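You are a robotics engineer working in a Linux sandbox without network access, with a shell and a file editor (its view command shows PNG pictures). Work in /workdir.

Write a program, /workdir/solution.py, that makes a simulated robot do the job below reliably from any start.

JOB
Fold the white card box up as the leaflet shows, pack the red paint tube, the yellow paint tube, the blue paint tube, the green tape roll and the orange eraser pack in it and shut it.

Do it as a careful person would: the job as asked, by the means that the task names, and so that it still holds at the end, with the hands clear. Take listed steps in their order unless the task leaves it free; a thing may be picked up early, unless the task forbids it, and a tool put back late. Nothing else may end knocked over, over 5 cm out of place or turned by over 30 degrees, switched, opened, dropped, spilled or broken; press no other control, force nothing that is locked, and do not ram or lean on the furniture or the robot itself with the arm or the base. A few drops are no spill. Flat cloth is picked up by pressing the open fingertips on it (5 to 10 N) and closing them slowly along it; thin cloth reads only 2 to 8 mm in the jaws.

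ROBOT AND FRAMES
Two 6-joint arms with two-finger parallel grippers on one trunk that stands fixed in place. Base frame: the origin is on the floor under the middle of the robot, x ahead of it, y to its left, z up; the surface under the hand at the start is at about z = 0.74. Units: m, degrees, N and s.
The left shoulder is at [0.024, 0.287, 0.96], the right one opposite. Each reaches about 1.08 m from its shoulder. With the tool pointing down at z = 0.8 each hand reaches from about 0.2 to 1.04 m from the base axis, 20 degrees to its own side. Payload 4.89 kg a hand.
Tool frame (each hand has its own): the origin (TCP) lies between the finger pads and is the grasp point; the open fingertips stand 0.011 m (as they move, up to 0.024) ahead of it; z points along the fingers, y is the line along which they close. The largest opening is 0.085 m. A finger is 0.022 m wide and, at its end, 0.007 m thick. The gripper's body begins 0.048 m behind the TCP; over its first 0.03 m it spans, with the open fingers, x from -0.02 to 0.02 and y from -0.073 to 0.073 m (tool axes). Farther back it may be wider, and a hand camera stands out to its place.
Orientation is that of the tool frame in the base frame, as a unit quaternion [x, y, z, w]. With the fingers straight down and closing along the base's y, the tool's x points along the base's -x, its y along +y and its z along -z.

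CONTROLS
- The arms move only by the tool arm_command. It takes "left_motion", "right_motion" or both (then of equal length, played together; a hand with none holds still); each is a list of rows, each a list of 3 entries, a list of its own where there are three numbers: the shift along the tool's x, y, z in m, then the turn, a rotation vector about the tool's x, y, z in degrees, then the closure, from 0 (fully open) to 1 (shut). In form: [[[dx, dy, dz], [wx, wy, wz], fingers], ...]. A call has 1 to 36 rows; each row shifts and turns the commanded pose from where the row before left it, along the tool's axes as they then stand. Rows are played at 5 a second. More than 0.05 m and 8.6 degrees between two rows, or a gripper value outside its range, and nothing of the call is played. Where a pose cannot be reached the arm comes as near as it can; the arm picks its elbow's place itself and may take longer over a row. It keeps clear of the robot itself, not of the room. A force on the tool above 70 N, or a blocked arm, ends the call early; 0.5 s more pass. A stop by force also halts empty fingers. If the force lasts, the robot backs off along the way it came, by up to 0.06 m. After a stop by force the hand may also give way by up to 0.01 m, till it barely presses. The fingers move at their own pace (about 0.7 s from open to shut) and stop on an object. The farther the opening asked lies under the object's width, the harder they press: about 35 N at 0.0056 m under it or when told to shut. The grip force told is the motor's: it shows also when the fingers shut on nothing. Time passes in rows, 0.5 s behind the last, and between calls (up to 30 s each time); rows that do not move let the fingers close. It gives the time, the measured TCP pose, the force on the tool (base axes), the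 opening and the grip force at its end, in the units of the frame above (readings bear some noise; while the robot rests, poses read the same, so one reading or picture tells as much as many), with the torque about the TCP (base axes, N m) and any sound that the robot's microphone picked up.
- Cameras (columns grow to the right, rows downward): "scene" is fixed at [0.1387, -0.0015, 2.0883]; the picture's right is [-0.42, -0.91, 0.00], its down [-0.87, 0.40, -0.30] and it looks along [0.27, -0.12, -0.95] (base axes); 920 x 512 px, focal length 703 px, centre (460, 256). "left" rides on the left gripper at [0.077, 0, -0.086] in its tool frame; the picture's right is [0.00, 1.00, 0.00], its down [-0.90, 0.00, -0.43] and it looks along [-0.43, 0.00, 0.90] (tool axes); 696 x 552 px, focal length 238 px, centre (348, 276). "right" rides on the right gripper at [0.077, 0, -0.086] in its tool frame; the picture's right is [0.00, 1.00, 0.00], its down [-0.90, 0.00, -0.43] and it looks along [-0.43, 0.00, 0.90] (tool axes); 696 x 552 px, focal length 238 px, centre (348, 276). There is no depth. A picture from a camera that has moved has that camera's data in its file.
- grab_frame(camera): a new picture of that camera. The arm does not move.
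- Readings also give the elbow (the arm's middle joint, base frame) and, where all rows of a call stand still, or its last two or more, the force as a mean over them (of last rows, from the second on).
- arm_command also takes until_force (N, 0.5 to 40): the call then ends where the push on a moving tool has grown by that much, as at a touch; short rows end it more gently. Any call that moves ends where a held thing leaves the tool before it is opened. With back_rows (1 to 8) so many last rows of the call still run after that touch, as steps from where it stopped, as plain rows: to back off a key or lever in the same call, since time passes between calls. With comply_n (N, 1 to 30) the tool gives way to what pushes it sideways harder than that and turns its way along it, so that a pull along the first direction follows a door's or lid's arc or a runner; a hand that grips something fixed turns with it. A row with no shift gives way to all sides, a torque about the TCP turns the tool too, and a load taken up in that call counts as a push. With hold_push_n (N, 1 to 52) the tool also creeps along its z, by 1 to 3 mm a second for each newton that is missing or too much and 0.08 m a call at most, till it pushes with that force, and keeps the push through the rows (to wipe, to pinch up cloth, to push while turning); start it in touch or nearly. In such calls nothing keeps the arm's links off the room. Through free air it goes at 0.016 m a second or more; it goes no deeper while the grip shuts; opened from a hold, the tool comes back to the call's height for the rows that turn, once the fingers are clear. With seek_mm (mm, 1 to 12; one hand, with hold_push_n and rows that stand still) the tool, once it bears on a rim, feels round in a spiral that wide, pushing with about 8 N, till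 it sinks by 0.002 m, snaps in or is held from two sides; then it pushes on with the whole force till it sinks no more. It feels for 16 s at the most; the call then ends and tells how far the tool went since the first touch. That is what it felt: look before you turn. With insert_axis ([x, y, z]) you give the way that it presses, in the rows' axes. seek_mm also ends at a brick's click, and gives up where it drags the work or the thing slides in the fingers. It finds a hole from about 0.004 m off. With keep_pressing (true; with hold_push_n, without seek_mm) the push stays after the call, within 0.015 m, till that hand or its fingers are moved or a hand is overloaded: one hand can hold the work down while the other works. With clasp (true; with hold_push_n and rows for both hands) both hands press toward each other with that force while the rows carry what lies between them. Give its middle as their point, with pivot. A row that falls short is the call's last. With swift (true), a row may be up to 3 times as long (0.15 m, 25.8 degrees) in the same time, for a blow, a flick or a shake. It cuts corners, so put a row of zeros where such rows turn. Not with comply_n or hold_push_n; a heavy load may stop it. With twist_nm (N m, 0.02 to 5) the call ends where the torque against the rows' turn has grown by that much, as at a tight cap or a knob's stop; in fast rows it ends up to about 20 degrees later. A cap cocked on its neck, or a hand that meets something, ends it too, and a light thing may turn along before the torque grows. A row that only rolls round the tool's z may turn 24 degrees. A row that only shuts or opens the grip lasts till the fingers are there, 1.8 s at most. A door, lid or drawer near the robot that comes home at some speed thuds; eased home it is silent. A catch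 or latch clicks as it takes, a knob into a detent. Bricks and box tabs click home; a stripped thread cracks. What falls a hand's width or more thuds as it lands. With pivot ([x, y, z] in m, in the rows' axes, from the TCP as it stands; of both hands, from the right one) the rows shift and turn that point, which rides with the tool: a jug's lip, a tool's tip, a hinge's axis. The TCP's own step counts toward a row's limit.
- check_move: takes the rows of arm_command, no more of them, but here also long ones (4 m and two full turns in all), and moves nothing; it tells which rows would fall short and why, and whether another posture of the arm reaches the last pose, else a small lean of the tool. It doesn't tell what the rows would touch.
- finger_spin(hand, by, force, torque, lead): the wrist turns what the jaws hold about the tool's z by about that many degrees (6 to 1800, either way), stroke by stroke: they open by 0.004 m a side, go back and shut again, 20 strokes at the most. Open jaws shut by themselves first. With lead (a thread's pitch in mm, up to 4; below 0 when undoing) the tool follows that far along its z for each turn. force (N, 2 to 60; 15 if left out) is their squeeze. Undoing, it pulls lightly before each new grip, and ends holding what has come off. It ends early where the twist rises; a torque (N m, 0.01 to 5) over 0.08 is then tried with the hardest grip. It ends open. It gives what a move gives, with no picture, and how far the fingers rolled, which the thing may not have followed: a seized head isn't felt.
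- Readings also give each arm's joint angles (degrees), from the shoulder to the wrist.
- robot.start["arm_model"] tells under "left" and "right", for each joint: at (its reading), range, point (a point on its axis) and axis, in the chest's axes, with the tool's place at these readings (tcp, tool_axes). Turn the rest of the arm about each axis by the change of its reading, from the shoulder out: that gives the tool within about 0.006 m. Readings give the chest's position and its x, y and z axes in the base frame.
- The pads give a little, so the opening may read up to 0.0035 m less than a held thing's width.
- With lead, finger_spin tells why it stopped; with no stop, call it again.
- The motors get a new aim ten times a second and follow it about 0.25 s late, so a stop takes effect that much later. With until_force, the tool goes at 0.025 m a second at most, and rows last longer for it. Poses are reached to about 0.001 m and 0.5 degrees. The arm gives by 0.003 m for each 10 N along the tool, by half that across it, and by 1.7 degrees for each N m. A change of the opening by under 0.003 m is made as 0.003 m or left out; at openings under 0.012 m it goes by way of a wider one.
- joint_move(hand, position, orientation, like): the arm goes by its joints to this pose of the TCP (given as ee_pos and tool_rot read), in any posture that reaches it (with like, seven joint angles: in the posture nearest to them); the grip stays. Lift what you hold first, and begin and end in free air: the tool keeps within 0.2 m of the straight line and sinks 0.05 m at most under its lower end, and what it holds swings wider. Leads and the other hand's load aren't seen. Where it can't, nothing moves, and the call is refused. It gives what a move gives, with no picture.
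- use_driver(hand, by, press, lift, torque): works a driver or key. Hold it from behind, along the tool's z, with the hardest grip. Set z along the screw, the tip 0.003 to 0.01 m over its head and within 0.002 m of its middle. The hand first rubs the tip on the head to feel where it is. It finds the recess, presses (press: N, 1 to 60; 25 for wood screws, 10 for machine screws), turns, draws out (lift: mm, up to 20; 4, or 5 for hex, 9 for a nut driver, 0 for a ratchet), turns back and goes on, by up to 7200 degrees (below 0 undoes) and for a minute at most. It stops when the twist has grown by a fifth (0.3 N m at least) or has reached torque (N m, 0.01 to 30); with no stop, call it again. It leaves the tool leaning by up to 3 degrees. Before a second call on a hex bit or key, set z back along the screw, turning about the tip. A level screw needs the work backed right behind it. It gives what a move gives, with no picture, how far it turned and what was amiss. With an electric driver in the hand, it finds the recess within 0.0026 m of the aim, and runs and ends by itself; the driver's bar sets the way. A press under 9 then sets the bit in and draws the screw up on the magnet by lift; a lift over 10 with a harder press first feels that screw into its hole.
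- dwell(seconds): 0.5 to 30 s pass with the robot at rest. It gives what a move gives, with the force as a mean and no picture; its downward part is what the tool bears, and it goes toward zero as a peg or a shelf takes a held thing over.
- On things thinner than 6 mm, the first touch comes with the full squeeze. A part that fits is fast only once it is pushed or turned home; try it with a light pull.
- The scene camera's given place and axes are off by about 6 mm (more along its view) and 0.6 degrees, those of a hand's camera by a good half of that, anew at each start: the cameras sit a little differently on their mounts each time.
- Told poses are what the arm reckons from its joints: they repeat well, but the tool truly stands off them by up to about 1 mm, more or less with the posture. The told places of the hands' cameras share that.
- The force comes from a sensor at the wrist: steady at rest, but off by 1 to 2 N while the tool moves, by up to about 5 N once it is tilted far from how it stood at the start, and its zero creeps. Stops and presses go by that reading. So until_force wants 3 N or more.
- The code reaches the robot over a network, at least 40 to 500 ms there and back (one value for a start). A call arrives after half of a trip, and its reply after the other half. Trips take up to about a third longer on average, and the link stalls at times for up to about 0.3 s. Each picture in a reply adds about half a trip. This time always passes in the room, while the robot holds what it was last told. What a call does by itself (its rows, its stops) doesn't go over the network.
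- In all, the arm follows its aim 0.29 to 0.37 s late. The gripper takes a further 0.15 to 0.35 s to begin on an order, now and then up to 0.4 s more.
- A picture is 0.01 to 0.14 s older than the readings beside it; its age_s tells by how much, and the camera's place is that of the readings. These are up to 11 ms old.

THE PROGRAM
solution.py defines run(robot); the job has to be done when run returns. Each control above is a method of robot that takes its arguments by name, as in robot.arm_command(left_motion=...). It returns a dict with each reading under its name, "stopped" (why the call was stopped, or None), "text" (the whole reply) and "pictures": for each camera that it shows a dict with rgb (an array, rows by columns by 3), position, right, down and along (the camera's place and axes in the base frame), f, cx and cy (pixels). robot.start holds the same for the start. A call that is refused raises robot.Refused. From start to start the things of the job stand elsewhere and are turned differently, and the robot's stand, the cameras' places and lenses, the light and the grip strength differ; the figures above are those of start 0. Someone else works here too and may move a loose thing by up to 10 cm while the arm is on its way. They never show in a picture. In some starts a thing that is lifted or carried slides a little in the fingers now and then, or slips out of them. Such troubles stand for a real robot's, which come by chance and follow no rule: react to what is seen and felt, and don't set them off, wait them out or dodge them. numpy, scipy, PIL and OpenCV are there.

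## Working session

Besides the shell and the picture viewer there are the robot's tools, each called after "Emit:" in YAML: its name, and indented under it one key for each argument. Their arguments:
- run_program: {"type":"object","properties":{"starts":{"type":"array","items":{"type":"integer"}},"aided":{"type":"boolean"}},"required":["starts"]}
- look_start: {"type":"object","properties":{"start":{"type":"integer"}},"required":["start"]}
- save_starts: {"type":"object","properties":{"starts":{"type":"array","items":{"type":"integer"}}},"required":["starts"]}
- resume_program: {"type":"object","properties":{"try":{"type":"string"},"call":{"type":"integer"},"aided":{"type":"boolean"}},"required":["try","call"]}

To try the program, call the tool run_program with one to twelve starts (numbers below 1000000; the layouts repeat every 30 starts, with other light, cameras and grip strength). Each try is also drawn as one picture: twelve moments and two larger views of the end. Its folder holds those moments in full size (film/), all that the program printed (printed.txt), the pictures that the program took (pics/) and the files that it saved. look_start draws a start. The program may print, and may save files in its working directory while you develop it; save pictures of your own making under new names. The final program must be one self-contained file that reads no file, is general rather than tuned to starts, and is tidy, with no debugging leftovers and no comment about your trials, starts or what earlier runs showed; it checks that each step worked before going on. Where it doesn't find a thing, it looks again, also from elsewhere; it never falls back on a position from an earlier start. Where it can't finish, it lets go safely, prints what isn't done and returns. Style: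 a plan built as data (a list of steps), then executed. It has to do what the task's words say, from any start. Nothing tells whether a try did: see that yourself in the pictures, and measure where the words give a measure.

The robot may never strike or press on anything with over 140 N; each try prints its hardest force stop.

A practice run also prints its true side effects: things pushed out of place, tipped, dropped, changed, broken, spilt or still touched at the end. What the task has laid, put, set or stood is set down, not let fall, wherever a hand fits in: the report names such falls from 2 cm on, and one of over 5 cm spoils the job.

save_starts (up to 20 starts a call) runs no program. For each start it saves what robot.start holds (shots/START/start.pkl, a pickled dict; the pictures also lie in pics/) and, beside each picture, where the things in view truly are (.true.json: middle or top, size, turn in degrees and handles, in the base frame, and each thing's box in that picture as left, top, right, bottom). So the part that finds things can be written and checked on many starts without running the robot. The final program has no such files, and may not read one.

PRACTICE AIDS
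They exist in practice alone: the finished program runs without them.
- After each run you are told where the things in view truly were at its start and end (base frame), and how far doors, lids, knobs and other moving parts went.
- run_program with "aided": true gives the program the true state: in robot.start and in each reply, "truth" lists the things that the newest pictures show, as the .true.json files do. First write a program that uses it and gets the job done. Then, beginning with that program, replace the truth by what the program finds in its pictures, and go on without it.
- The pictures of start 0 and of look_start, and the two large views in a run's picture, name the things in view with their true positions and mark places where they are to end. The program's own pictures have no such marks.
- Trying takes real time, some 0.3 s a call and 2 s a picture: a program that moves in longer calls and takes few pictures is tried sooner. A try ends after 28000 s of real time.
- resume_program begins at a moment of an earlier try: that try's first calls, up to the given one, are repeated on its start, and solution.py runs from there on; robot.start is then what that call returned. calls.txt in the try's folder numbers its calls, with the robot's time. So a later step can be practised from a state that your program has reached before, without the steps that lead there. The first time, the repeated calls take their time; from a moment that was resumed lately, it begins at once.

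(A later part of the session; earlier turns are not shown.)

```bash
cd /workdir; cat src/b_sight.py
```

```text
# ------------------------------------------------------------------------------------------ shapes

TABLE = 740.0
CARD = 3.0
WALL_TOP = 48.3
FRONT_MIDDLE = -66.0


def rim(corners, low=0.0, high=CARD, step=5.0):
    """Points along an edge of the box's right half (card to the left of the way) and their mirror
    images: x, y, the heights of the edge's foot and top, and the outward normal."""
    rows = []
    for a, b in zip(np.array(corners, float), np.array(corners[1:], float)):
        length, (dx, dy) = np.linalg.norm(b - a), unit(b - a)
        count = max(int((length - 4) / step), 1)
        rows += [(*(a + (b - a) * (2 + (length - 4) * (i + 0.5) / count) / length), low, high, dy, -dx)
                 for i in range(count)]
    return np.vstack([rows, np.array(rows) * (-1, 1, 1, 1, -1, 1)])


def mirrored(corners):
    return np.array([(x, y, 0) for x, y in corners] + [(-x, y, 0) for x, y in corners[::-1]], float)


def oblong(x0, x1, y0, y1):
    return np.array([(x0, y0, 0), (x1, y0, 0), (x1, y1, 0), (x0, y1, 0)], float)


FRONT_RIM = np.vstack([rim([(0, -164.3), (35, -164.3)]), rim([(37, -167.5), (69, -167.5)]),
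                       rim([(71, -164.3), (91, -164.3), (93, -128)])])
SIDE_RIM = np.vstack([rim([(99.5, -124.5), (130, -124.5), (139.5, -105), (139.5, -67)]),
                      rim([(141.5, -66), (141.5, 66)]), rim([(139.5, 67), (139.5, 98), (130, 118), (108, 118)])])
LID_RIM = np.vstack([rim([(129, 160), (129, 221), (93, 235.5)]), rim([(87, 242.5), (76, 278), (0, 278)])])
TRAY_RIM = np.vstack([rim([(0, -71.5), (92, -71.5)], 1.5, WALL_TOP), rim([(97.2, -60), (97.2, 62)], 1.5, 46.5)])
FLAT_RIMS = {"front": FRONT_RIM, "lid": LID_RIM, 1: SIDE_RIM[SIDE_RIM[:, 0] > 0], -1: SIDE_RIM[SIDE_RIM[:, 0] < 0]}
RIMS = {"blank": np.vstack(list(FLAT_RIMS.values())), "walls": TRAY_RIM}  #DEV
BLANK = mirrored([(92, -168), (96, -125), (140, -125), (142, 110), (129, 160), (129, 221), (90, 240), (76, 278)])
OPEN_BOX = mirrored([(98, -72), (98, 120), (129, 160), (129, 221), (90, 240), (76, 278)])


def patch(x0, x1, y0, y1, height, step=1.5):
    x, y = np.meshgrid(np.arange(x0, x1 + 0.1, step), np.arange(y0, y1 + 0.1, step))
    return np.column_stack([x.ravel(), y.ravel(), np.full(x.size, height)])


def ring(inner, outer, height):
    points = patch(-outer, outer, -outer, outer, height)
    radius = np.linalg.norm(points[:, :2], axis=1)
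    return points[(radius >= inner) & (radius <= outer)]


def tube_looks(colour):
    """A tube is a wedge that shows a black cap and a white label in a coloured frame."""
    flanks = [(x, side * (10.5 - 0.055 * x + d), 5 if x < -8 else 11)
              for x in range(-36, 21, 2) for side in (-1, 1) for d in (-1, 0, 1)]
    frame = np.vstack([flanks, patch(-37.5, -36, -12, 12, 5), patch(19.5, 21, -7.5, 7.5, 17)])
    label = np.vstack([patch(-30, -9, -5, 5, 11), patch(-7, 14, -5, 5, 17)])
    return [[(colour, frame), ("not " + colour, label), ("not table", label), ("dark", patch(33, 42, -4.5, 4.5, 11)),
             ("ground", patch(-40, 40, 20, 26, 4)), ("ground", patch(-40, 40, -26, -20, 4)),
             ("ground", patch(-56, -50, -18, 18, 4))]]


def eraser_looks():
    """The pack is orange, or white with glare and then told by its size on the bare table."""
    top = patch(-24, 24, -17, 17, 18)
    sides = [patch(*limits, 18) for limits in ((-24, 24, 20, 32), (-24, 24, -32, -20), (27, 39, -17, 17), (-39, -27, -17, 17))]
    return [[("orange", top), ("ground", ring(38, 46, 4))] + [("not orange", side) for side in sides],
            [("not green", top)] + [("pale", patch(-22, 22, y, y + 6, 18)) for y in (-16, 10)]
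            + [("table", side) for side in sides]]


def tape_looks():
    return [[("green", ring(15, 22, 18)), ("not green", np.vstack([ring(0, 10, 18), ring(26, 32, 18)]))]]


# `least` is the lowest score that counts as seen, `grip` the opening that holds the thing without
# denting it and `slot` its place in the box: x, y and the turn of its length.
Thing = namedtuple("Thing", "looks least symmetry length width grip slot")
THINGS = {
    "red paint tube": Thing(tube_looks("red"), 0.14, 360, 87, 29, 21.7, (-61, 0, 90)),
    "yellow paint tube": Thing(tube_looks("yellow"), 0.14, 360, 87, 29, 21.7, (-28, 0, 90)),
    "blue paint tube": Thing(tube_looks("blue"), 0.14, 360, 87, 29, 21.7, (61, 0, 90)),
    "green tape roll": Thing(tape_looks(), 0.3, 0, 48, 48, 43, (16.5, 33, 0)),
    "orange eraser pack": Thing(eraser_looks(), 0.25, 180, 50, 36, 31, (16.5, -25, 0)),
}


def footprint(thing, place, margin=0.0):
    return place.world(oblong(-1, 1, -1, 1) * (thing.length / 2 + margin, thing.width / 2 + margin, 0))


# ------------------------------------------------------------------------------------------- sight

SHUT_FINGER = np.array([(-8, 20), (18, 20), (33, 35), (38, 68), (78, 77), (205, 134), (335, 210), (400, 300),
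                        (0, 300), (0, 170), (0, 170), (0, 150), (-8, 70)])
OPEN_FINGER = np.array([(82, 36), (118, 36), (142, 52), (182, 96), (240, 114), (285, 128), (355, 202), (400, 300),
                        (0, 300), (0, 170), (85, 170), (108, 150), (78, 84)])


def ramp(values, low, high):
    return np.clip((values - low) / (high - low), 0, 1)


def table_tint(rgb):
    """The commonest greyish green of a picture, as logarithms of red and of blue over green."""
    colour = cv2.blur(rgb.astype(np.float32), (5, 5)).reshape(-1, 3) + 4
    colour = colour[(colour[:, 1] > 80) & (colour[:, 1] < 200)]
    counts, reds, blues = np.histogram2d(*np.log(colour[:, ::2] / colour[:, 1:2]).T, 34, [(-0.3, 0.04), (-0.4, -0.06)])
    i, j = np.unravel_index(cv2.GaussianBlur(counts, (0, 0), 1.5).argmax(), counts.shape)
    return vec(reds[i:i + 2].mean(), blues[j:j + 2].mean())


class View:
    """A hand camera's picture, turned into maps of how much each pixel looks like this or that.

    `brink` is the x of the table's near edge: the wooden floor short of it counts as bare ground."""

    def __init__(self, picture, opening, tint, mount, brink=0.0):
        self.mount, self.brink = mount, brink
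        self.told = 1000 * np.array(picture["position"]), np.column_stack([picture[k] for k in ("right", "down", "along")])
        self.focal, self.centre = picture["f"], vec(picture["cx"], picture["cy"]) - 0.5
        self.seen = self._clear_of_fingers(picture["rgb"].shape[:2], opening)
        colour = (cv2.GaussianBlur(picture["rgb"].astype(np.float32), (0, 0), 0.6) + 4) / np.exp([tint[0], 0, tint[1]])
        red, blue = np.log(colour[..., 0] / colour[..., 1]), np.log(colour[..., 2] / colour[..., 1])
        cloth = (np.hypot(red, blue) < 0.05) & (colour[..., 1] > 70) & (self.seen > 0)
        colour /= np.median(colour[cloth]) if cloth.sum() > 3000 else np.percentile(colour[self.seen > 0], 75) / 1.65
        light = colour.mean(axis=2)
        strength = np.hypot(red - 0.11, blue - 0.12) * ramp(picture["rgb"].min(axis=2).astype(float), 245, 230)
        hue = np.degrees(np.arctan2(blue - 0.12, red - 0.11))

        def tinted(middle, spread, faint, full):
            return ramp(strength, faint, full) * ramp(abs(wrap(hue - middle)), spread + 12, spread) * ramp(light, 0.3, 0.45)

        layers = {"card": np.maximum(light - 1, 0) + 4.5 * np.maximum(light - colour[..., 1], 0),
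                  "dark": ramp(light, 1.25, 0.6), "red": tinted(0, 22, 0.06, 0.25), "yellow": tinted(-82, 20, 0.06, 0.22),
                  "blue": tinted(105, 35, 0.08, 0.22), "green": tinted(-131, 15, 0.28, 0.42),
                  "orange": tinted(-42, 24, 0.1, 0.3) * ramp(light, 0.7, 0.9)}
        layers["table"] = (ramp(cv2.blur(red + blue, (3, 3)), 0.19, 0.12) * ramp(np.hypot(red, blue), 0.24, 0.14)
                           * ramp(light, 0.35, 0.5) * ramp(light, 1.75, 1.55))
        layers["white"] = ramp(light, 1.2, 1.45) * ramp(strength, 0.3, 0.18) * (1 - layers["table"])
        layers["ground"] = np.minimum(layers["table"] + ramp(strength, 0.2, 0.12) * ramp(light, 0.6, 0.9), 1)
        layers["paper"] = layers["ground"] - layers["table"]
        layers["pale"] = np.maximum(layers["white"], layers["orange"])
        self.layers = {name: layer.astype(np.float32) for name, layer in layers.items()}

    def _clear_of_fingers(self, shape, opening):
        mask = np.ones(shape, np.float32)
        outline = SHUT_FINGER + (OPEN_FINGER - SHUT_FINGER) * opening / FULL_OPENING
        for side in (-1, 1):
            cv2.fillPoly(mask, [np.int32(self.centre + outline * (side, 1))], 0)
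        return mask

    def camera(self):
        place, axes = self.told
        return place + axes @ self.mount[3:], axes @ Rotation.from_rotvec(self.mount[:3], degrees=True).as_matrix()

    def pixels(self, points):
        place, axes = self.camera()
        local = (points - place) @ axes
        return self.centre + self.focal * local[..., :2] / np.maximum(local[..., 2:], 1e-3)

    def read(self, layer, points):
        """A map's values where a grid of points shows, and whether they show at all."""
        pixels = np.clip(self.pixels(points), -9, 9999).astype(np.float32)
        name = layer.replace("not ", "")
        values, seen = (cv2.remap(image, pixels, None, cv2.INTER_LINEAR) for image in (self.layers[name], self.seen))
        if name in ("ground", "red", "yellow", "orange"):
            values[points[..., 0] < self.brink] = name == "ground"
        return (values if name == layer else 1 - values), seen > 0.99


def chart(views, layer, grid, unseen):
    """A map over a grid of points, from all views; the nearer view counts for more."""
    total, weights = np.full(grid.shape[:2], unseen * 1e-6), np.full(grid.shape[:2], 1e-6)
    for view in views:
        values, seen = view.read(layer, grid)
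        weight = seen * (400 / np.linalg.norm(grid - view.camera()[0], axis=2)) ** 6
        total, weights = total + weight * values, weights + weight
    return (total / weights).astype(np.float32)


def grid_round(middle, reach, step, height=0.0):
    cells = np.round(np.broadcast_to(reach, 2) / step)
    x, y = np.meshgrid(*(middle[i] + step * np.arange(-cells[i], cells[i] + 1) for i in (0, 1)), indexing="ij")
    return np.dstack([x, y, np.full_like(x, TABLE + height)])


def search(views, parts, middle, reach, step, yaws, unseen=0.3, clutter=None):
    """The best match near `middle` of a shape whose parts each should show on one map, and its score.

    A match on the `clutter`, a set of points, counts for much less."""
    margin = int(max(np.linalg.norm(points[:, :2], axis=1).max() for _, points in parts) / step) + 1
    places = grid_round(middle, reach, step)
    wide = (np.array(places.shape[:2]) // 2 + margin) * step
    charts = {key: chart(views, key[0], grid_round(middle, wide, step, key[1]), unseen)
              for key in {(layer, height) for layer, points in parts for height in points[:, 2]}}

    def mean_over(layer, points, yaw):
        total, cells = 0.0, np.round(points @ turn(UP, yaw)[:2].T / step).astype(int) + margin
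        for height in set(points[:, 2]):
            stencil = np.zeros((2 * margin + 1,) * 2, np.float32)
            np.add.at(stencil, tuple(cells[points[:, 2] == height].T), 1 / len(points))
            total = total + cv2.matchTemplate(charts[layer, height], stencil, cv2.TM_CCORR)
        return total

    best, likely = (0.0, None), places[..., 0] > views[0].brink - 8
    if clutter is not None:
        likely = likely * np.where(KDTree(clutter).query(places)[0] < 8, 0.35, 1)
    for yaw in yaws:
        score = likely * np.prod([mean_over(*part, yaw) for part in parts], axis=0)
        if score.max() > best[0]:
            best = float(score.max()), Frame(places[np.unravel_index(score.argmax(), score.shape)], yaw)
    return best


def find_thing(views, thing, middle, reach, clutter=None, strict=False):
    """Where a thing lies, or None."""
    found = [(thing.least * (1.7 if strict else 1), None)]
    for parts in thing.looks:
        _, rough = search(views, parts, middle, reach, 3.0, range(0, thing.symmetry or 1, 10), clutter=clutter)
        if rough:
            yaws = rough.yaw + np.arange(-10, 11, 2) if thing.symmetry else [0]
            found.append(search(views, parts, rough.origin, 6, 1.0, yaws, clutter=clutter))
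    DEV["score"] = max([0] + [match[0] for match in found[1:]])  #DEV
    return max(found, key=lambda match: match[0])[1]


def rim_points(view, rims, box):
    """The rims in the base frame: their foot where the camera sees the outer face, else their top."""
    outward = np.column_stack([rims[:, 4:], np.zeros(len(rims))])
    facing = np.sum((box.local(view.camera()[0])[:2] - rims[:, :2]) * rims[:, 4:], axis=1) > 0
    return np.column_stack([rims[:, :2], np.where(facing, rims[:, 2], rims[:, 3])]), outward


def find_edges(view, rims, box, reach):
    """Where the card ends near each rim point: the points, their normals and the pixels found."""
    points, outward = rim_points(view, rims, box)
    offsets = np.arange(-reach - 4, reach + 4.1, 0.5)
    lines = box.world(points[:, None] + offsets[:, None] * outward[:, None])
    card, seen = view.read("card", lines)
    table, white, dark, paper = (view.read(layer, lines)[0] for layer in ("table", "white", "dark", "paper"))
    card = cv2.GaussianBlur(np.minimum(card, 1.5) + 0.6 * (1 - table), (0, 0), 1.2, sigmaY=0.01)
    inside, outside = np.s_[:, :-16], np.s_[:, 16:]
    border = ((table[inside] < 0.5) & ((table[outside] > 0.6) | (dark[inside] < 0.35) & (dark[outside] > 0.8))
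              | (white[inside] > 0.8) & (card[outside] < 1.1) & (paper[outside] < 0.5))
    fall = (card[:, 6:-10] - card[:, 10:-6]) * border * seen[inside] * seen[outside]
    weights = np.maximum(fall - 0.6 * fall.max(axis=1, keepdims=True), 0)
    weights *= abs(np.arange(fall.shape[1]) - fall.argmax(axis=1)[:, None]) < 5
    good = fall.max(axis=1) > 0.2
    shift = (weights[good] @ offsets[8:-8]) / weights[good].sum(axis=1)
    return points[good], outward[good], view.pixels(box.world(points[good] + shift[:, None] * outward[good]))


def edge_errors(view, box, edges):
    """How far each edge that was found lies outside its rim, in mm."""
    points, outward, pixels = edges
    place, axes = view.camera()
    rays = np.column_stack([(pixels - view.centre) / view.focal, np.ones(len(pixels))]) @ axes.T
    hits = place + rays * ((TABLE + points[:, 2:] - place[2]) / rays[:, 2:])
    return np.sum((box.local(hits) - points) * outward, axis=1)


# How firmly the fit holds to zero the edges' common outward shift and a camera's turn and shift.
STIFFNESS = vec(1, 4, 4, 8, 0.4, 0.4, 0.2)


def fit_box(views, rims, box, mount=None):
    """The box's place that fits the edges near a rough one, or None. A `mount` is corrected with it."""
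    def placed(values):
        if mount is not None:
            mount[:] = values[4:]
        return Frame(vec(*values[:2], TABLE), values[2])

    def errors(values):
        box = placed(values)
        return np.concatenate([edge_errors(view, box, found) - values[3] for view, found in zip(views, edges)]
                              + [values[3:] * STIFFNESS[:len(values) - 3]])

    values = np.r_[box.origin[:2], box.yaw, 0, [] if mount is None else mount]
    for reach in (12, 6, 3):
        edges = [find_edges(view, rims, placed(values), reach) for view in views]
        values = least_squares(errors, values, loss="cauchy", f_scale=reach / 4).x
    box = placed(values)
    held, bare = [], []
    for view, found in zip(views, edges):
        points, outward, _ = (part[abs(edge_errors(view, box, found) - values[3]) < 1.5] for part in found)
        held.append(np.column_stack([outward[:, :2], np.cross(points, outward)[:, 2] / 100]))
        points, outward = rim_points(view, rims, box)
        table, seen = view.read("table", box.world(points - 14 * outward)[None])
        bare += list(table[seen] > 0.5)
    held = np.vstack(held)
    DEV["fit"] = "n%d/%d eig%.0f bare%.2f bloat%.2f rms%.2f" % (len(held), len(bare), np.linalg.eigvalsh(held.T @ held)[0], np.mean(bare + [0]), values[3], 1.48 * np.median(abs(errors(values))))  #DEV
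    return box if np.linalg.eigvalsh(held.T @ held)[0] > 3 and np.mean(bare) < 0.12 else None


def find_box(views, rims, middle, reach, yaws):
    """Where the box is, looked for far round `middle`, or None."""
    parts = []
    for some, inside, outside in ((rims[rims[:, 3] == CARD], "white", "table"), (rims[rims[:, 3] > CARD], "paper", "not paper")):
        parts += [(layer, np.vstack([np.c_[some[:, :2] + side * d * some[:, 4:], some[:, 3]] for d in (4, 8, 12)]))
                  for layer, side in ((inside, -1), (outside, 1)) if len(some)]
    _, rough = search(views, parts, middle, reach, 4.0, yaws, 0.5)
    DEV["rough"] = _, rough  #DEV
    return rough and fit_box(views, rims, rough)


def refit_box(views, rims, before):
    """Where the box is now: near its last place or farther off, whichever meets more edges. Or None."""
    def edges_met(box):
        return sum(np.sum(abs(edge_errors(view, box, find_edges(view, rims, box, 3))) < 2) for view in views)

    fits = [fit_box(views, rims, before), find_box(views, rims, before.origin, 130, before.yaw + np.arange(-60, 61, 4))]
    return max(filter(None, fits), key=edges_met, default=None)


def stamp(mask, grid, outline):
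    """Marks a polygon of base-frame points on a mask that lies over `grid`."""
    cells = (outline[:, :2] - grid[0, 0, :2]) / (grid[1, 0, 0] - grid[0, 0, 0])
    cv2.fillPoly(mask, [np.int32(np.round(cells[:, ::-1]))], 1)


def find_room(views, box):
    """The near right and far left corners of the stretch of table that bears only the blank and small
    things, and the points round it where something bulky shows."""
    grid = grid_round(box.origin, 650, 4.0)
    tables, seen = np.swapaxes([view.read("table", grid) for view in views], 0, 1)
    free = np.max(tables * seen, axis=0)
    blank = np.zeros(free.shape, np.uint8)
    stamp(blank, grid, box.world(BLANK))
    taken = (cv2.blur(free, (3, 3)) < 0.5) & (cv2.dilate(blank, np.ones((7, 7))) == 0)
    _, labels = cv2.connectedComponents(taken.astype(np.uint8))
    taken &= np.bincount(labels.ravel(), seen.any(axis=0).ravel())[labels] * 16 > 8000
    taken[:, [0, -1]] = True
    middle = len(grid) // 2
    runs = np.column_stack([taken[:, middle::-1].argmax(axis=1), taken[:, middle:].argmax(axis=1)])
    near, far = np.minimum.accumulate(runs[middle::-1]), np.minimum.accumulate(runs[middle:])
    spans = np.minimum(near[:, None], far[None])
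    areas = spans.sum(axis=2) * np.add.outer(range(len(near)), range(len(far))) ** 2
    i, j = np.unravel_index(areas.argmax(), areas.shape)
    limits = middle + np.array([[-i, 1 - spans[i, j, 0]], [j, spans[i, j, 1] - 1]])
    DEV["taken"] = taken, limits  #DEV
    bulky = cv2.morphologyEx(np.uint8(taken & seen.any(axis=0)), cv2.MORPH_OPEN, np.ones((10, 10)))
    return grid[limits[:, 0], limits[:, 1], :2], grid[bulky > 0]
```

```bash
cd /workdir; sed -n 1,440p src/c_job.py
```

```text
# --------------------------------------------------------------------------------------------- job

HALF_CARD = CARD / 2
ARM_STIFFNESS = 3.0
BACK_HINGE = 69.0
BACK_LENGTH, LID_LENGTH, FLAP_LENGTH = 44.8, 128.2, 36.0
LID_UPRIGHT, LID_OPEN, LID_LOW = (62.0, 90.0), (47.0, 62.0), (22.0, 40.0)
SHAPE_MIDDLE = 104.0
OVER_THINGS, OVER_WALLS = 36.0, 72.0

# Where a hand takes the lid: so far to its own side, and with the fingertips so far beyond the flap's crease.
Pinch = namedtuple("Pinch", "offset beyond")
UNDER_FLAP, NEAR_WING, ON_FLAP = Pinch(17, -17), Pinch(-48, -17), Pinch(17, 10)

# Pairs of fingertip places and camera headings from which the hands overlook the table.
LOOKOUTS = [{"left": ((560, 280, 1070), 90), "right": ((560, -190, 1070), -90)},
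            {"left": ((620, 180, 1040), 170), "right": ((620, -160, 1040), -170)},
            {"left": ((480, 330, 1000), 60), "right": ((480, -280, 1000), -60)}]


def along_lid(slopes, distance):
    """The y and z of a point that far along the lid, for these slopes of back wall and lid."""
    return vec(BACK_HINGE, HALF_CARD) + BACK_LENGTH * level(slopes[0])[:2] + distance * level(slopes[1])[:2]


class Crease:
    """A crease whose panel lies towards `out`, and a shut hand that works on it from outside."""

    def __init__(self, hinge, out, camera):
        self.hinge, self.out, self.upright = hinge, out, upright(camera)
        self.nose = -(self.upright.T @ out)[:2] * (HALF_TIP, FINGER)

    def corner(self, reach, height, lean=0.0):
        """The fingertips' inner corner stands this far out from the crease and over it."""
        axes = turn(np.cross(UP, self.out), lean) @ self.upright
        return way(self.hinge + reach * self.out + height * UP, axes, 0.0, self.nose)

    def on_panel(self, angle, radius, lean):
        return self.corner(radius * cos(angle) + HALF_CARD * sin(angle),
                           radius * sin(angle) - HALF_CARD * cos(angle), lean)

    def carrying(self, angle, length):
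        """The panel's far edge rides on the finger's flank; once the panel is steep, the fingertips are behind it."""
        lean = np.interp(angle, (10, 70), (0, 20))
        flank = max(angle, 90 - lean)
        return self.corner(length * cos(angle) - 18 * cos(flank), length * sin(angle) - 18 * sin(flank), lean)


class Job:
    """The steps of the job, and what is known of the table while they are done."""

    def __init__(self, robot):
        self.robot, self.arms = robot, Arms(robot)
        self.mounts, self.tints = {hand: np.zeros(6) for hand in HANDS}, {}
        self.rims = dict(FLAT_RIMS)
        self.box = self.room = self.clutter = self.sides = self.holding = self.pinching = self.pinch = self.carrying = None
        self.places, self.ceiling = {}, 130.0
        DEV["job"] = self  #DEV

    # ----- looking

    def look(self, hand):
        self.arms.wait(0.5)
        picture = self.robot.grab_frame(camera=hand)["pictures"][hand]
        if hand not in self.tints:
            self.tints[hand] = table_tint(picture["rgb"])
        brink = 0.0 if self.room is None else self.room[0, 0]
        return View(picture, self.arms.width(hand), self.tints[hand], self.mounts[hand], brink)

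    def bare(self, view, points):
        """Whether the table shows at or behind these points of the box's frame."""
        table, seen = view.read("table", self.box.world(points)[None])
        note("bare", seen.mean(), table[seen].mean()); note_box()  #DEV
        return seen.mean() > 0.2 and table[seen].mean() > 0.6

    def outline(self):
        return np.vstack(list(self.rims.values()))

    def lookouts(self):
        """Yields the hands' pictures from more and more places over the table."""
        views = []
        for lookout in LOOKOUTS:
            self.fly({hand: way(vec(*place), upright(level(camera))) for hand, (place, camera) in lookout.items()})
            views += [self.look(hand) for hand in HANDS]
            yield views

    def find_blank(self):
        for views in self.lookouts():
            self.box = find_box(views, self.outline(), vec(580, 0), 320, range(0, 360, 4))
            if self.box:
                self.room, self.clutter = find_room(views, self.box)
                note("room", self.room.ravel()); note_box()  #DEV
                return
        raise Setback("the blank is not found")

    def find_things(self, names, strict=False):
        """Looks for things all over the table and tells which ones it did not find.

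        A faint match counts only once there is no place left to look from, and never if `strict`."""
        missing, reach = list(names), np.ptp(self.room, axis=0) / 2 + 120
        for views in self.lookouts():
            for name in list(missing):
                place = find_thing(views, THINGS[name], self.room.mean(axis=0), reach, self.clutter,
                                   strict or len(views) < len(HANDS) * len(LOOKOUTS))
                note_thing(name, place)  #DEV
                if place:
                    self.places[name] = place
                    missing.remove(name)
            if not missing:
                break
        return missing

    def find_in_box(self, names):
        """Looks into the box from up to three sides, since glare may hide a thing. Tells what it did not find."""
        missing = list(names)
        self.overlook("left")
        for x, y in ((0, -1), (-1, -0.5), (1, -1)):
            camera = unit(self.box.along(x, y))
            self.arms.travel({"left": way(self.box.at(0, 0, 125) - 20 * camera, upright(camera))})
            view = self.look("left")
            for name in list(missing):
                place = find_thing([view], THINGS[name], self.box.origin, 85)
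                note_thing(name, place)  #DEV
                if place and self.in_box(place):
                    self.places[name] = place
                    missing.remove(name)
            if not missing:
                break
        return missing

    def sight_box(self, hand):
        """Takes the box's place anew from a hand's picture. Tells by how much it had changed, or None if it does not show."""
        before, box = self.box, refit_box([self.look(hand)], self.outline(), self.box)
        self.box = box or before
        note("sight", box and round(box.gap(before, 100), 1), DEV["fit"]); note_box()  #DEV
        return box and box.gap(before, 100)

    def overlook(self, hand):
        """One hand looks down on the box. If it does not show, both hands search the table for it."""
        spot = self.box.at(0, 0, max(170, self.ceiling - 15))
        home = unit(SHOULDER[hand] - spot * (1, 1, 0))
        self.fly({hand: way(spot - 60 * home, upright(home)), other(hand): self.aside(other(hand))})
        if self.sight_box(hand) is None:
            box = next(filter(None, (refit_box(views, self.outline(), self.box) for views in self.lookouts())), None)
            require(box, "the box is not found")
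            self.box = box

    def approach(self, hand, goals):
        """Flies to `goals()`, which go by the box's place, until `hand` sees that the box has stayed there."""
        for _ in range(3):
            self.fly(goals())
            moved = self.sight_box(hand)
            if moved is None:
                self.overlook(hand)
                break
            if moved < 8:
                return
        self.fly(goals())

    def calibrate(self, hand):
        """Learns how a camera sits on its hand from pictures of the blank with the wrist turned three ways."""
        views = []
        for y, height, twist in ((-10, 190, -80), (50, 130, 0), (110, 190, 80)):
            spot = self.box.at(0, y, height)
            camera = level(heading(SHOULDER[hand] - spot) + twist * own_side(hand)[1])
            self.fly({hand: way(spot, upright(camera)), other(hand): self.aside(other(hand))})
            views.append(self.look(hand))
        box = fit_box(views, self.outline(), self.box, self.mounts[hand])
        note("mount", hand, np.round(self.mounts[hand], 2).tolist(), DEV["fit"])  #DEV
        singles = [box and fit_box([view], self.outline(), box) for view in views]
        if not all(single and single.gap(box, 100) < 1.5 for single in singles):
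            self.mounts[hand][:] = 0
            raise Setback("the pictures of the blank disagree")
        self.box = box
        note_box()  #DEV

    # ----- moving about

    def aside(self, hand):
        return way(vec(400, 0, TABLE + 260) + 500 * own_side(hand), upright(-AHEAD))

    def raised(self, waypoint):
        lack = TABLE + self.ceiling - waypoint.place[2]
        return shifted(waypoint, lack * UP) if lack > 10 else waypoint

    def way_out(self, hand):
        """Straight up; but from beside a hand that has the lid, back along the fingers."""
        start = self.arms.aimed[hand]
        lack = self.raised(start).place[2] - start.place[2]
        if self.pinching != other(hand):
            return [self.raised(start)]
        return [shifted(start, 20 * UP), shifted(start, 20 * UP + lack * start.axes[:, 2] / start.axes[2, 2])]

    def rise(self, hands=HANDS):
        """Lifts the hands off whatever they work on."""
        paths = {hand: self.way_out(hand) for hand, aim in self.arms.aimed.items()
                 if hand in hands and self.raised(aim) is not aim}
        if self.holding and self.holding[0] in hands:
            self.holding = None
        if paths:
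            self.arms.move(paths, loaded=True)

    def fly(self, goals):
        """Takes hands to their goals high enough to clear the box."""
        self.rise(goals)
        self.arms.move({hand: self.arms.route(hand, self.raised(goal)) + [goal] for hand, goal in goals.items()})

    def hold(self, hand, spot, away, lean, brace, ready):
        """`hand` presses the card down at a spot of the box; the other one goes to `ready()` and looks.

        The holding hand leans `away`, with its camera on top if the wrist can turn that way, and
        pushes sideways with the force `brace`, against what the other hand is going to do. A hand
        that has the lid keeps it, and with it the box in its place."""
        arms, worker = self.arms, other(hand)

        def over(height):
            point = self.box.at(*spot) + height * UP
            axes = leaning(away, lean, -away)
            return touch(point, axes if abs(roll(hand, point, axes)) < ROLL_LIMIT else leaning(away, lean, away), -UP)

        if self.holding == (hand, spot):
            self.fly({worker: ready()})
            return
        if self.pinching:
            self.fly({hand: shifted(over(230), 150 * away)})
        else:
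            self.approach(worker, lambda: {hand: over(110), worker: ready()})
        arms.move({hand: [over(10)]})
        arms.move({hand: [over(-12)]}, speed=30)
        self.holding = hand, spot
        require(arms.force(hand)[2] > 15, "the holding hand met no card")
        arms.move({hand: [shifted(arms.aimed[hand], (arms.force(hand) + brace) * (1, 1, 0) / ARM_STIFFNESS)]}, loaded=True)
        note("hold", hand, tip(hand))  #DEV
        require(self.pinching or (self.sight_box(worker) or 0) < 8, "the box slid away from the holding hand")

    def let_go(self):
        """Sets down what a hand still holds, opens the fingers a little and lifts both hands clear."""
        arms = self.arms
        if self.pinching and not self.holding:
            self.rise([other(self.pinching)])
            arms.attempt({self.pinching: [self.on_lid(self.pinching, LID_OPEN, self.pinch)]}, speed=80)
        for hand in HANDS:
            if arms.width(hand) > 1 and arms.aimed[hand].opening < arms.width(hand) - 1:
                if hand == self.carrying:
                    arms.attempt({hand: [shifted(arms.here(hand), (TABLE + 2 - arms.tip(hand)[2]) * UP)]}, until_force=4)
                arms.attempt({hand: [arms.here(hand)._replace(opening=arms.width(hand) + 10)] * 5})
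        self.carrying = self.pinching = None
        for hand in sorted(HANDS, key=lambda hand: -arms.tip(hand)[2]):
            if arms.attempt({hand: [self.raised(arms.aimed[hand])]}, loaded=True):
                arms.attempt({other(hand): [self.raised(arms.aimed[other(hand)])]
                              + arms.route(other(hand), self.aside(other(hand)))}, loaded=True)
                arms.attempt({hand: [self.raised(arms.aimed[hand])]}, loaded=True)
        self.holding = None

    def lean_for(self, hand, away):
        """The direction nearest to `away` in which a hand can lean without getting in the other's way."""
        side = heading(own_side(hand))
        return level(side + np.clip(wrap(heading(away) - side), -45, 45))

    # ----- making room

    def cramped(self, box, sides, front):
        """By how much the table, the free room or the arms' own room falls short for folding these parts at this place."""
        on_table, clear = [(x, y, 0) for x in (-96, 96) for y in (-69, 69)], list(BLANK + (0, 0, 0))
        for side in sides:
            on_table += [(side * 158, y, 0) for y in (-10, 10)]
            clear += [(side * x, y, 0) for x, span in ((255, 45), (205, 135)) for y in (-span, span)]
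        if front:
            on_table += [(x, -176, 0) for x in (-12, 12)]
            clear += [(x, -255, 0) for x in (-70, 70)]
        near, spots = np.maximum(self.room[0], (320, -np.inf)), box.world(on_table)[:, :2]
        return max(0, (near - spots).max(), 400 - np.linalg.norm(spots[:, None] - ARM_ROOTS, axis=2).min(),
                   (box.world(clear)[:, :2] + 12 - self.room[1]).max())

    def working_place(self):
        """The nearest place where the blank has room for all its folds."""
        places = [Frame(origin, self.box.yaw) for origin in grid_round(self.box.origin, 150, 6.0).reshape(-1, 3)]
        return min(places, key=lambda box: 30 * self.cramped(box, (-1, 1), True) + box.gap(self.box, 0))

    def lid_place(self):
        """Where both hands can work on the lid: at the table's near edge, with the lid pointing away."""
        (near, right), (far, left) = self.room
        x = max(near + 85, min(far - 380, 450))
        y = np.clip((right + left) / 2 - 30, -70, np.interp(x, (500, 580), (60, -20)))
        return Frame(vec(x, np.clip(y, right + 200, left - 230), TABLE), -90)

    def way_to_lid_place(self, box):
        """The tray's places from `box` on: it slides over, then turns about the middle of its outline."""
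        goal = self.lid_place()
        yaws = np.linspace(box.yaw, box.yaw + wrap(goal.yaw - box.yaw), 13)
        places = [Frame(goal.at(0, SHAPE_MIDDLE) - turn(UP, yaw) @ vec(0, SHAPE_MIDDLE, 0), yaw) for yaw in yaws]
        return [Frame(origin, box.yaw) for origin in np.linspace(box.origin, places[0].origin, 8)] + places[1:]

    def outlines_to_come(self):
        """Where the box and the hands that fold it still have to go."""
        work, outlines = self.box, [self.lid_place().world(oblong(-180, 180, -200, 600))]
        if "front" in self.rims:
            work = self.working_place()
            outlines += [Frame(origin, work.yaw).world(outline) for origin in np.linspace(self.box.origin, work.origin, 12)
                         for outline in (BLANK, oblong(-176, 176, -14, 14), oblong(-40, 40, -200, 0))]
        return outlines + [box.world(OPEN_BOX) for box in self.way_to_lid_place(work)]

    def clear_way(self):
        """Sets aside the things that lie on the blank or in the way of the folding."""
        self.places.clear()
        self.find_things(THINGS)
        grid = grid_round(self.room.mean(axis=0), (self.room[1] - self.room[0]) / 2, 3.0)
        busy = np.zeros(grid.shape[:2], np.uint8)
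        for outline in self.outlines_to_come():
            stamp(busy, grid, outline)
        for name in list(self.places):
            masks = {key: np.zeros_like(busy) for key in self.places}
            for key, place in self.places.items():
                stamp(masks[key], grid, footprint(THINGS[key], place, 6))
            if (masks.pop(name) & busy).any():
                free = np.pad(1 - np.max([busy, *masks.values()], axis=0), 1)
                clearance = 3.0 * cv2.distanceTransform(free, cv2.DIST_L2, 5)[1:-1, 1:-1]
                cost = np.linalg.norm(grid - self.places[name].origin, axis=2) - 30 * np.minimum(clearance, 62)
                spot = grid[np.unravel_index(cost.argmin(), cost.shape)]
                hand = self.hand_for((spot + self.places[name].origin) / 2)
                yaw = self.pick(hand, name)
                self.put(hand, name, Frame(spot, yaw))

    def drag(self, hand, spot, along, goals):
        """Pinches a standing wall that runs `along` at a spot of the box, and slides the box through `goals`."""
        arms = self.arms

        def pinching(box, height=0.0, opening=5.0):
            return way(box.at(*spot) + height * UP, upright(box.along(*along)), opening)

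        self.approach(hand, lambda: {hand: pinching(self.box, 110, 28), other(hand): self.aside(other(hand))})
        arms.move({hand: [pinching(self.box, 30, 28)]})
        require(not arms.attempt({hand: [pinching(self.box, 0, 28)]}, until_force=5), "a finger landed on the wall")
        arms.move({hand: [pinching(self.box, 0, 0 if "front" in self.rims else 5)] * 6})
        note("pinch", tip(hand))  #DEV
        require(arms.width(hand) > 1, "the wall is not between the fingers")
        opening = arms.aimed[hand].opening
        arms.move({hand: [pinching(box, 0, opening) for box in goals(self.box)]}, speed=90, spin=25, loaded=True)
        self.box = goals(self.box)[-1]
        arms.move({hand: [pinching(self.box, 0, 28)] * 5 + [pinching(self.box, 110, 28)]}, loaded=True)
        if self.sight_box(hand) is None:
            self.overlook(hand)

    def shift_blank(self):
        """Pulls the blank by its standing side to where the other folds have room."""
        if self.cramped(self.box, (-1, 1), True) > 3:
            side, goal = self.sides[0], self.working_place()
            if goal.gap(self.box, 0) > 3:
                hand = self.side_hand(side)
                along = min(((0, 1), (0, -1)), key=lambda d: abs(roll(hand, self.box.origin, upright(self.box.along(*d)))))
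                self.drag(hand, (side * 95.5, 0, 30), along, lambda box: [Frame(goal.origin, box.yaw)])
                require(self.box.gap(goal, 0) < 15, "the blank did not follow the hand")

    def square_up(self):
        """Slides the tray by its front wall to the place for the lid's folds."""
        def twist(choice):
            return max(abs(roll(choice[0], box.at(0, FRONT_MIDDLE), upright(box.along(choice[1], 0))))
                       for box in self.way_to_lid_place(self.box))

        hand, camera = min(((hand, camera) for hand in HANDS for camera in (-1, 1)), key=twist)
        self.drag(hand, (0, FRONT_MIDDLE, 30), (camera, 0), self.way_to_lid_place)
        require(self.box.gap(self.lid_place(), 100) < 25, "the tray did not follow the hand")

    # ----- folding

    def feel_edge(self, hand, crease, length):
        """Slides a fingertip over the table against a panel's edge and corrects the crease's place by it."""
        arms = self.arms
        arms.move({hand: arms.route(hand, crease.corner(length + 7, 90)) + [crease.corner(length + 7, 5)]})
        arms.move({hand: [crease.corner(length + 6, -2)]}, speed=20)
        for reach in (length - 3.5, length - 6.5):
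            arms.move({hand: [crease.corner(reach, -2)]}, speed=20, loaded=True)
            note("feel", round(length - reach, 1), tip(hand))  #DEV
            if arms.force(hand) @ crease.out > 5:
                crease.hinge = crease.hinge + crease.out * (crease.out @ (arms.pose(hand)[0] - crease.corner(length, -2).place))
                note("hinge", self.box.local(crease.hinge))  #DEV
                return True
        return False

    def lift_edge(self, hand, crease, length, preloads, angle):
        """Presses a fingertip against a flat panel's edge and lifts it by friction. Tells whether it met the edge.

        Only a short panel bears on the finger hard enough to be felt."""
        for _ in range(3):
            if not self.feel_edge(hand, crease, length):
                return False
            arc = [crease.on_panel(*point) for point in np.linspace((0, length - preloads[0], 0), (angle, length - preloads[1], 9), 7)]
            self.arms.move({hand: [crease.corner(length - preloads[0], -2)] * 2 + arc[1:] + arc[-1:] * 6},
                           speed=20, loaded=True)
            note("first", tip(hand)); note_box()  #DEV
            if length > WALL_TOP or self.arms.force(hand) @ crease.out > 2.5:
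                return True
        raise Setback("the edge slips off the finger")

    def pry(self, hand, crease, length, preloads, sag=0.0):
        """Raises a flat panel by its edge: a first lift leaves it ajar, a second one gets under it.

        A panel with creases of its own comes short by `sag` on the way."""
        arms = self.arms
        if self.lift_edge(hand, crease, length, preloads, 28):
            arms.move({hand: [crease.on_panel(28, length + 4, 9), crease.corner(length + 5, 1)]}, speed=30, loaded=True)
        arc = [crease.on_panel(angle, length - 4 - sag * sin(2 * angle), min(angle, 20)) for angle in range(3, 46, 3)]
        arms.move({hand: [crease.corner(length + 3, -2)] + [crease.corner(length - 4, -2)] * 2 + arc}, speed=25)
        note("second", tip(hand)); note_box()  #DEV

    def overfold(self, hand, crease, radius, angle):
        """Bends a raised panel so far that it springs back to where it should stand."""
        arms = self.arms
        arc = [crease.on_panel(a, radius, np.clip(160 - a, 0, 20)) for a in np.linspace(70, angle, 12)]
        arms.move({hand: arc}, speed=40, loaded=True)
        pushed = arms.steady_force(hand, 6)
        note("over", tip(hand)); note_box()  #DEV
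        arms.move({hand: arc[::-2] + [crease.on_panel(55, radius + 25, 20), crease.corner(radius + 15, 75, 10)]},
                  speed=60, loaded=True)
        resistance = (pushed - arms.steady_force(hand)) @ (sin(angle) * crease.out - cos(angle) * UP)
        note("resistance", round(resistance, 1)); note_box()  #DEV
        require(resistance > 1.2, "the panel slipped off the finger")

    def side_hand(self, side):
        out = self.box.along(side, 0)
        hand = self.hand_for(self.box.origin + out)
        return hand if abs(roll(hand, self.box.at(side * 120, 0), upright(out))) < ROLL_LIMIT else other(hand)

    def hold_floor(self, side, ready):
        holder = other(self.side_hand(side))
        self.hold(holder, (-side * 25, 0, CARD), self.lean_for(holder, self.box.along(-side, 0)), 35,
                  self.box.along(5 * side, 0), ready)

    def raise_side(self, order):
        """Stands a side up; the one with more room comes first."""
        self.sides = self.sides or sorted((1, -1), key=lambda side: self.cramped(self.box, [side], False))
        side = self.sides[order]
        hand = self.side_hand(side)

        def crease():
            return Crease(self.box.at(side * 96.5, 0, HALF_CARD), self.box.along(side, 0), self.box.along(side, 0))

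        self.hold_floor(side, lambda: crease().corner(20, 140))
```

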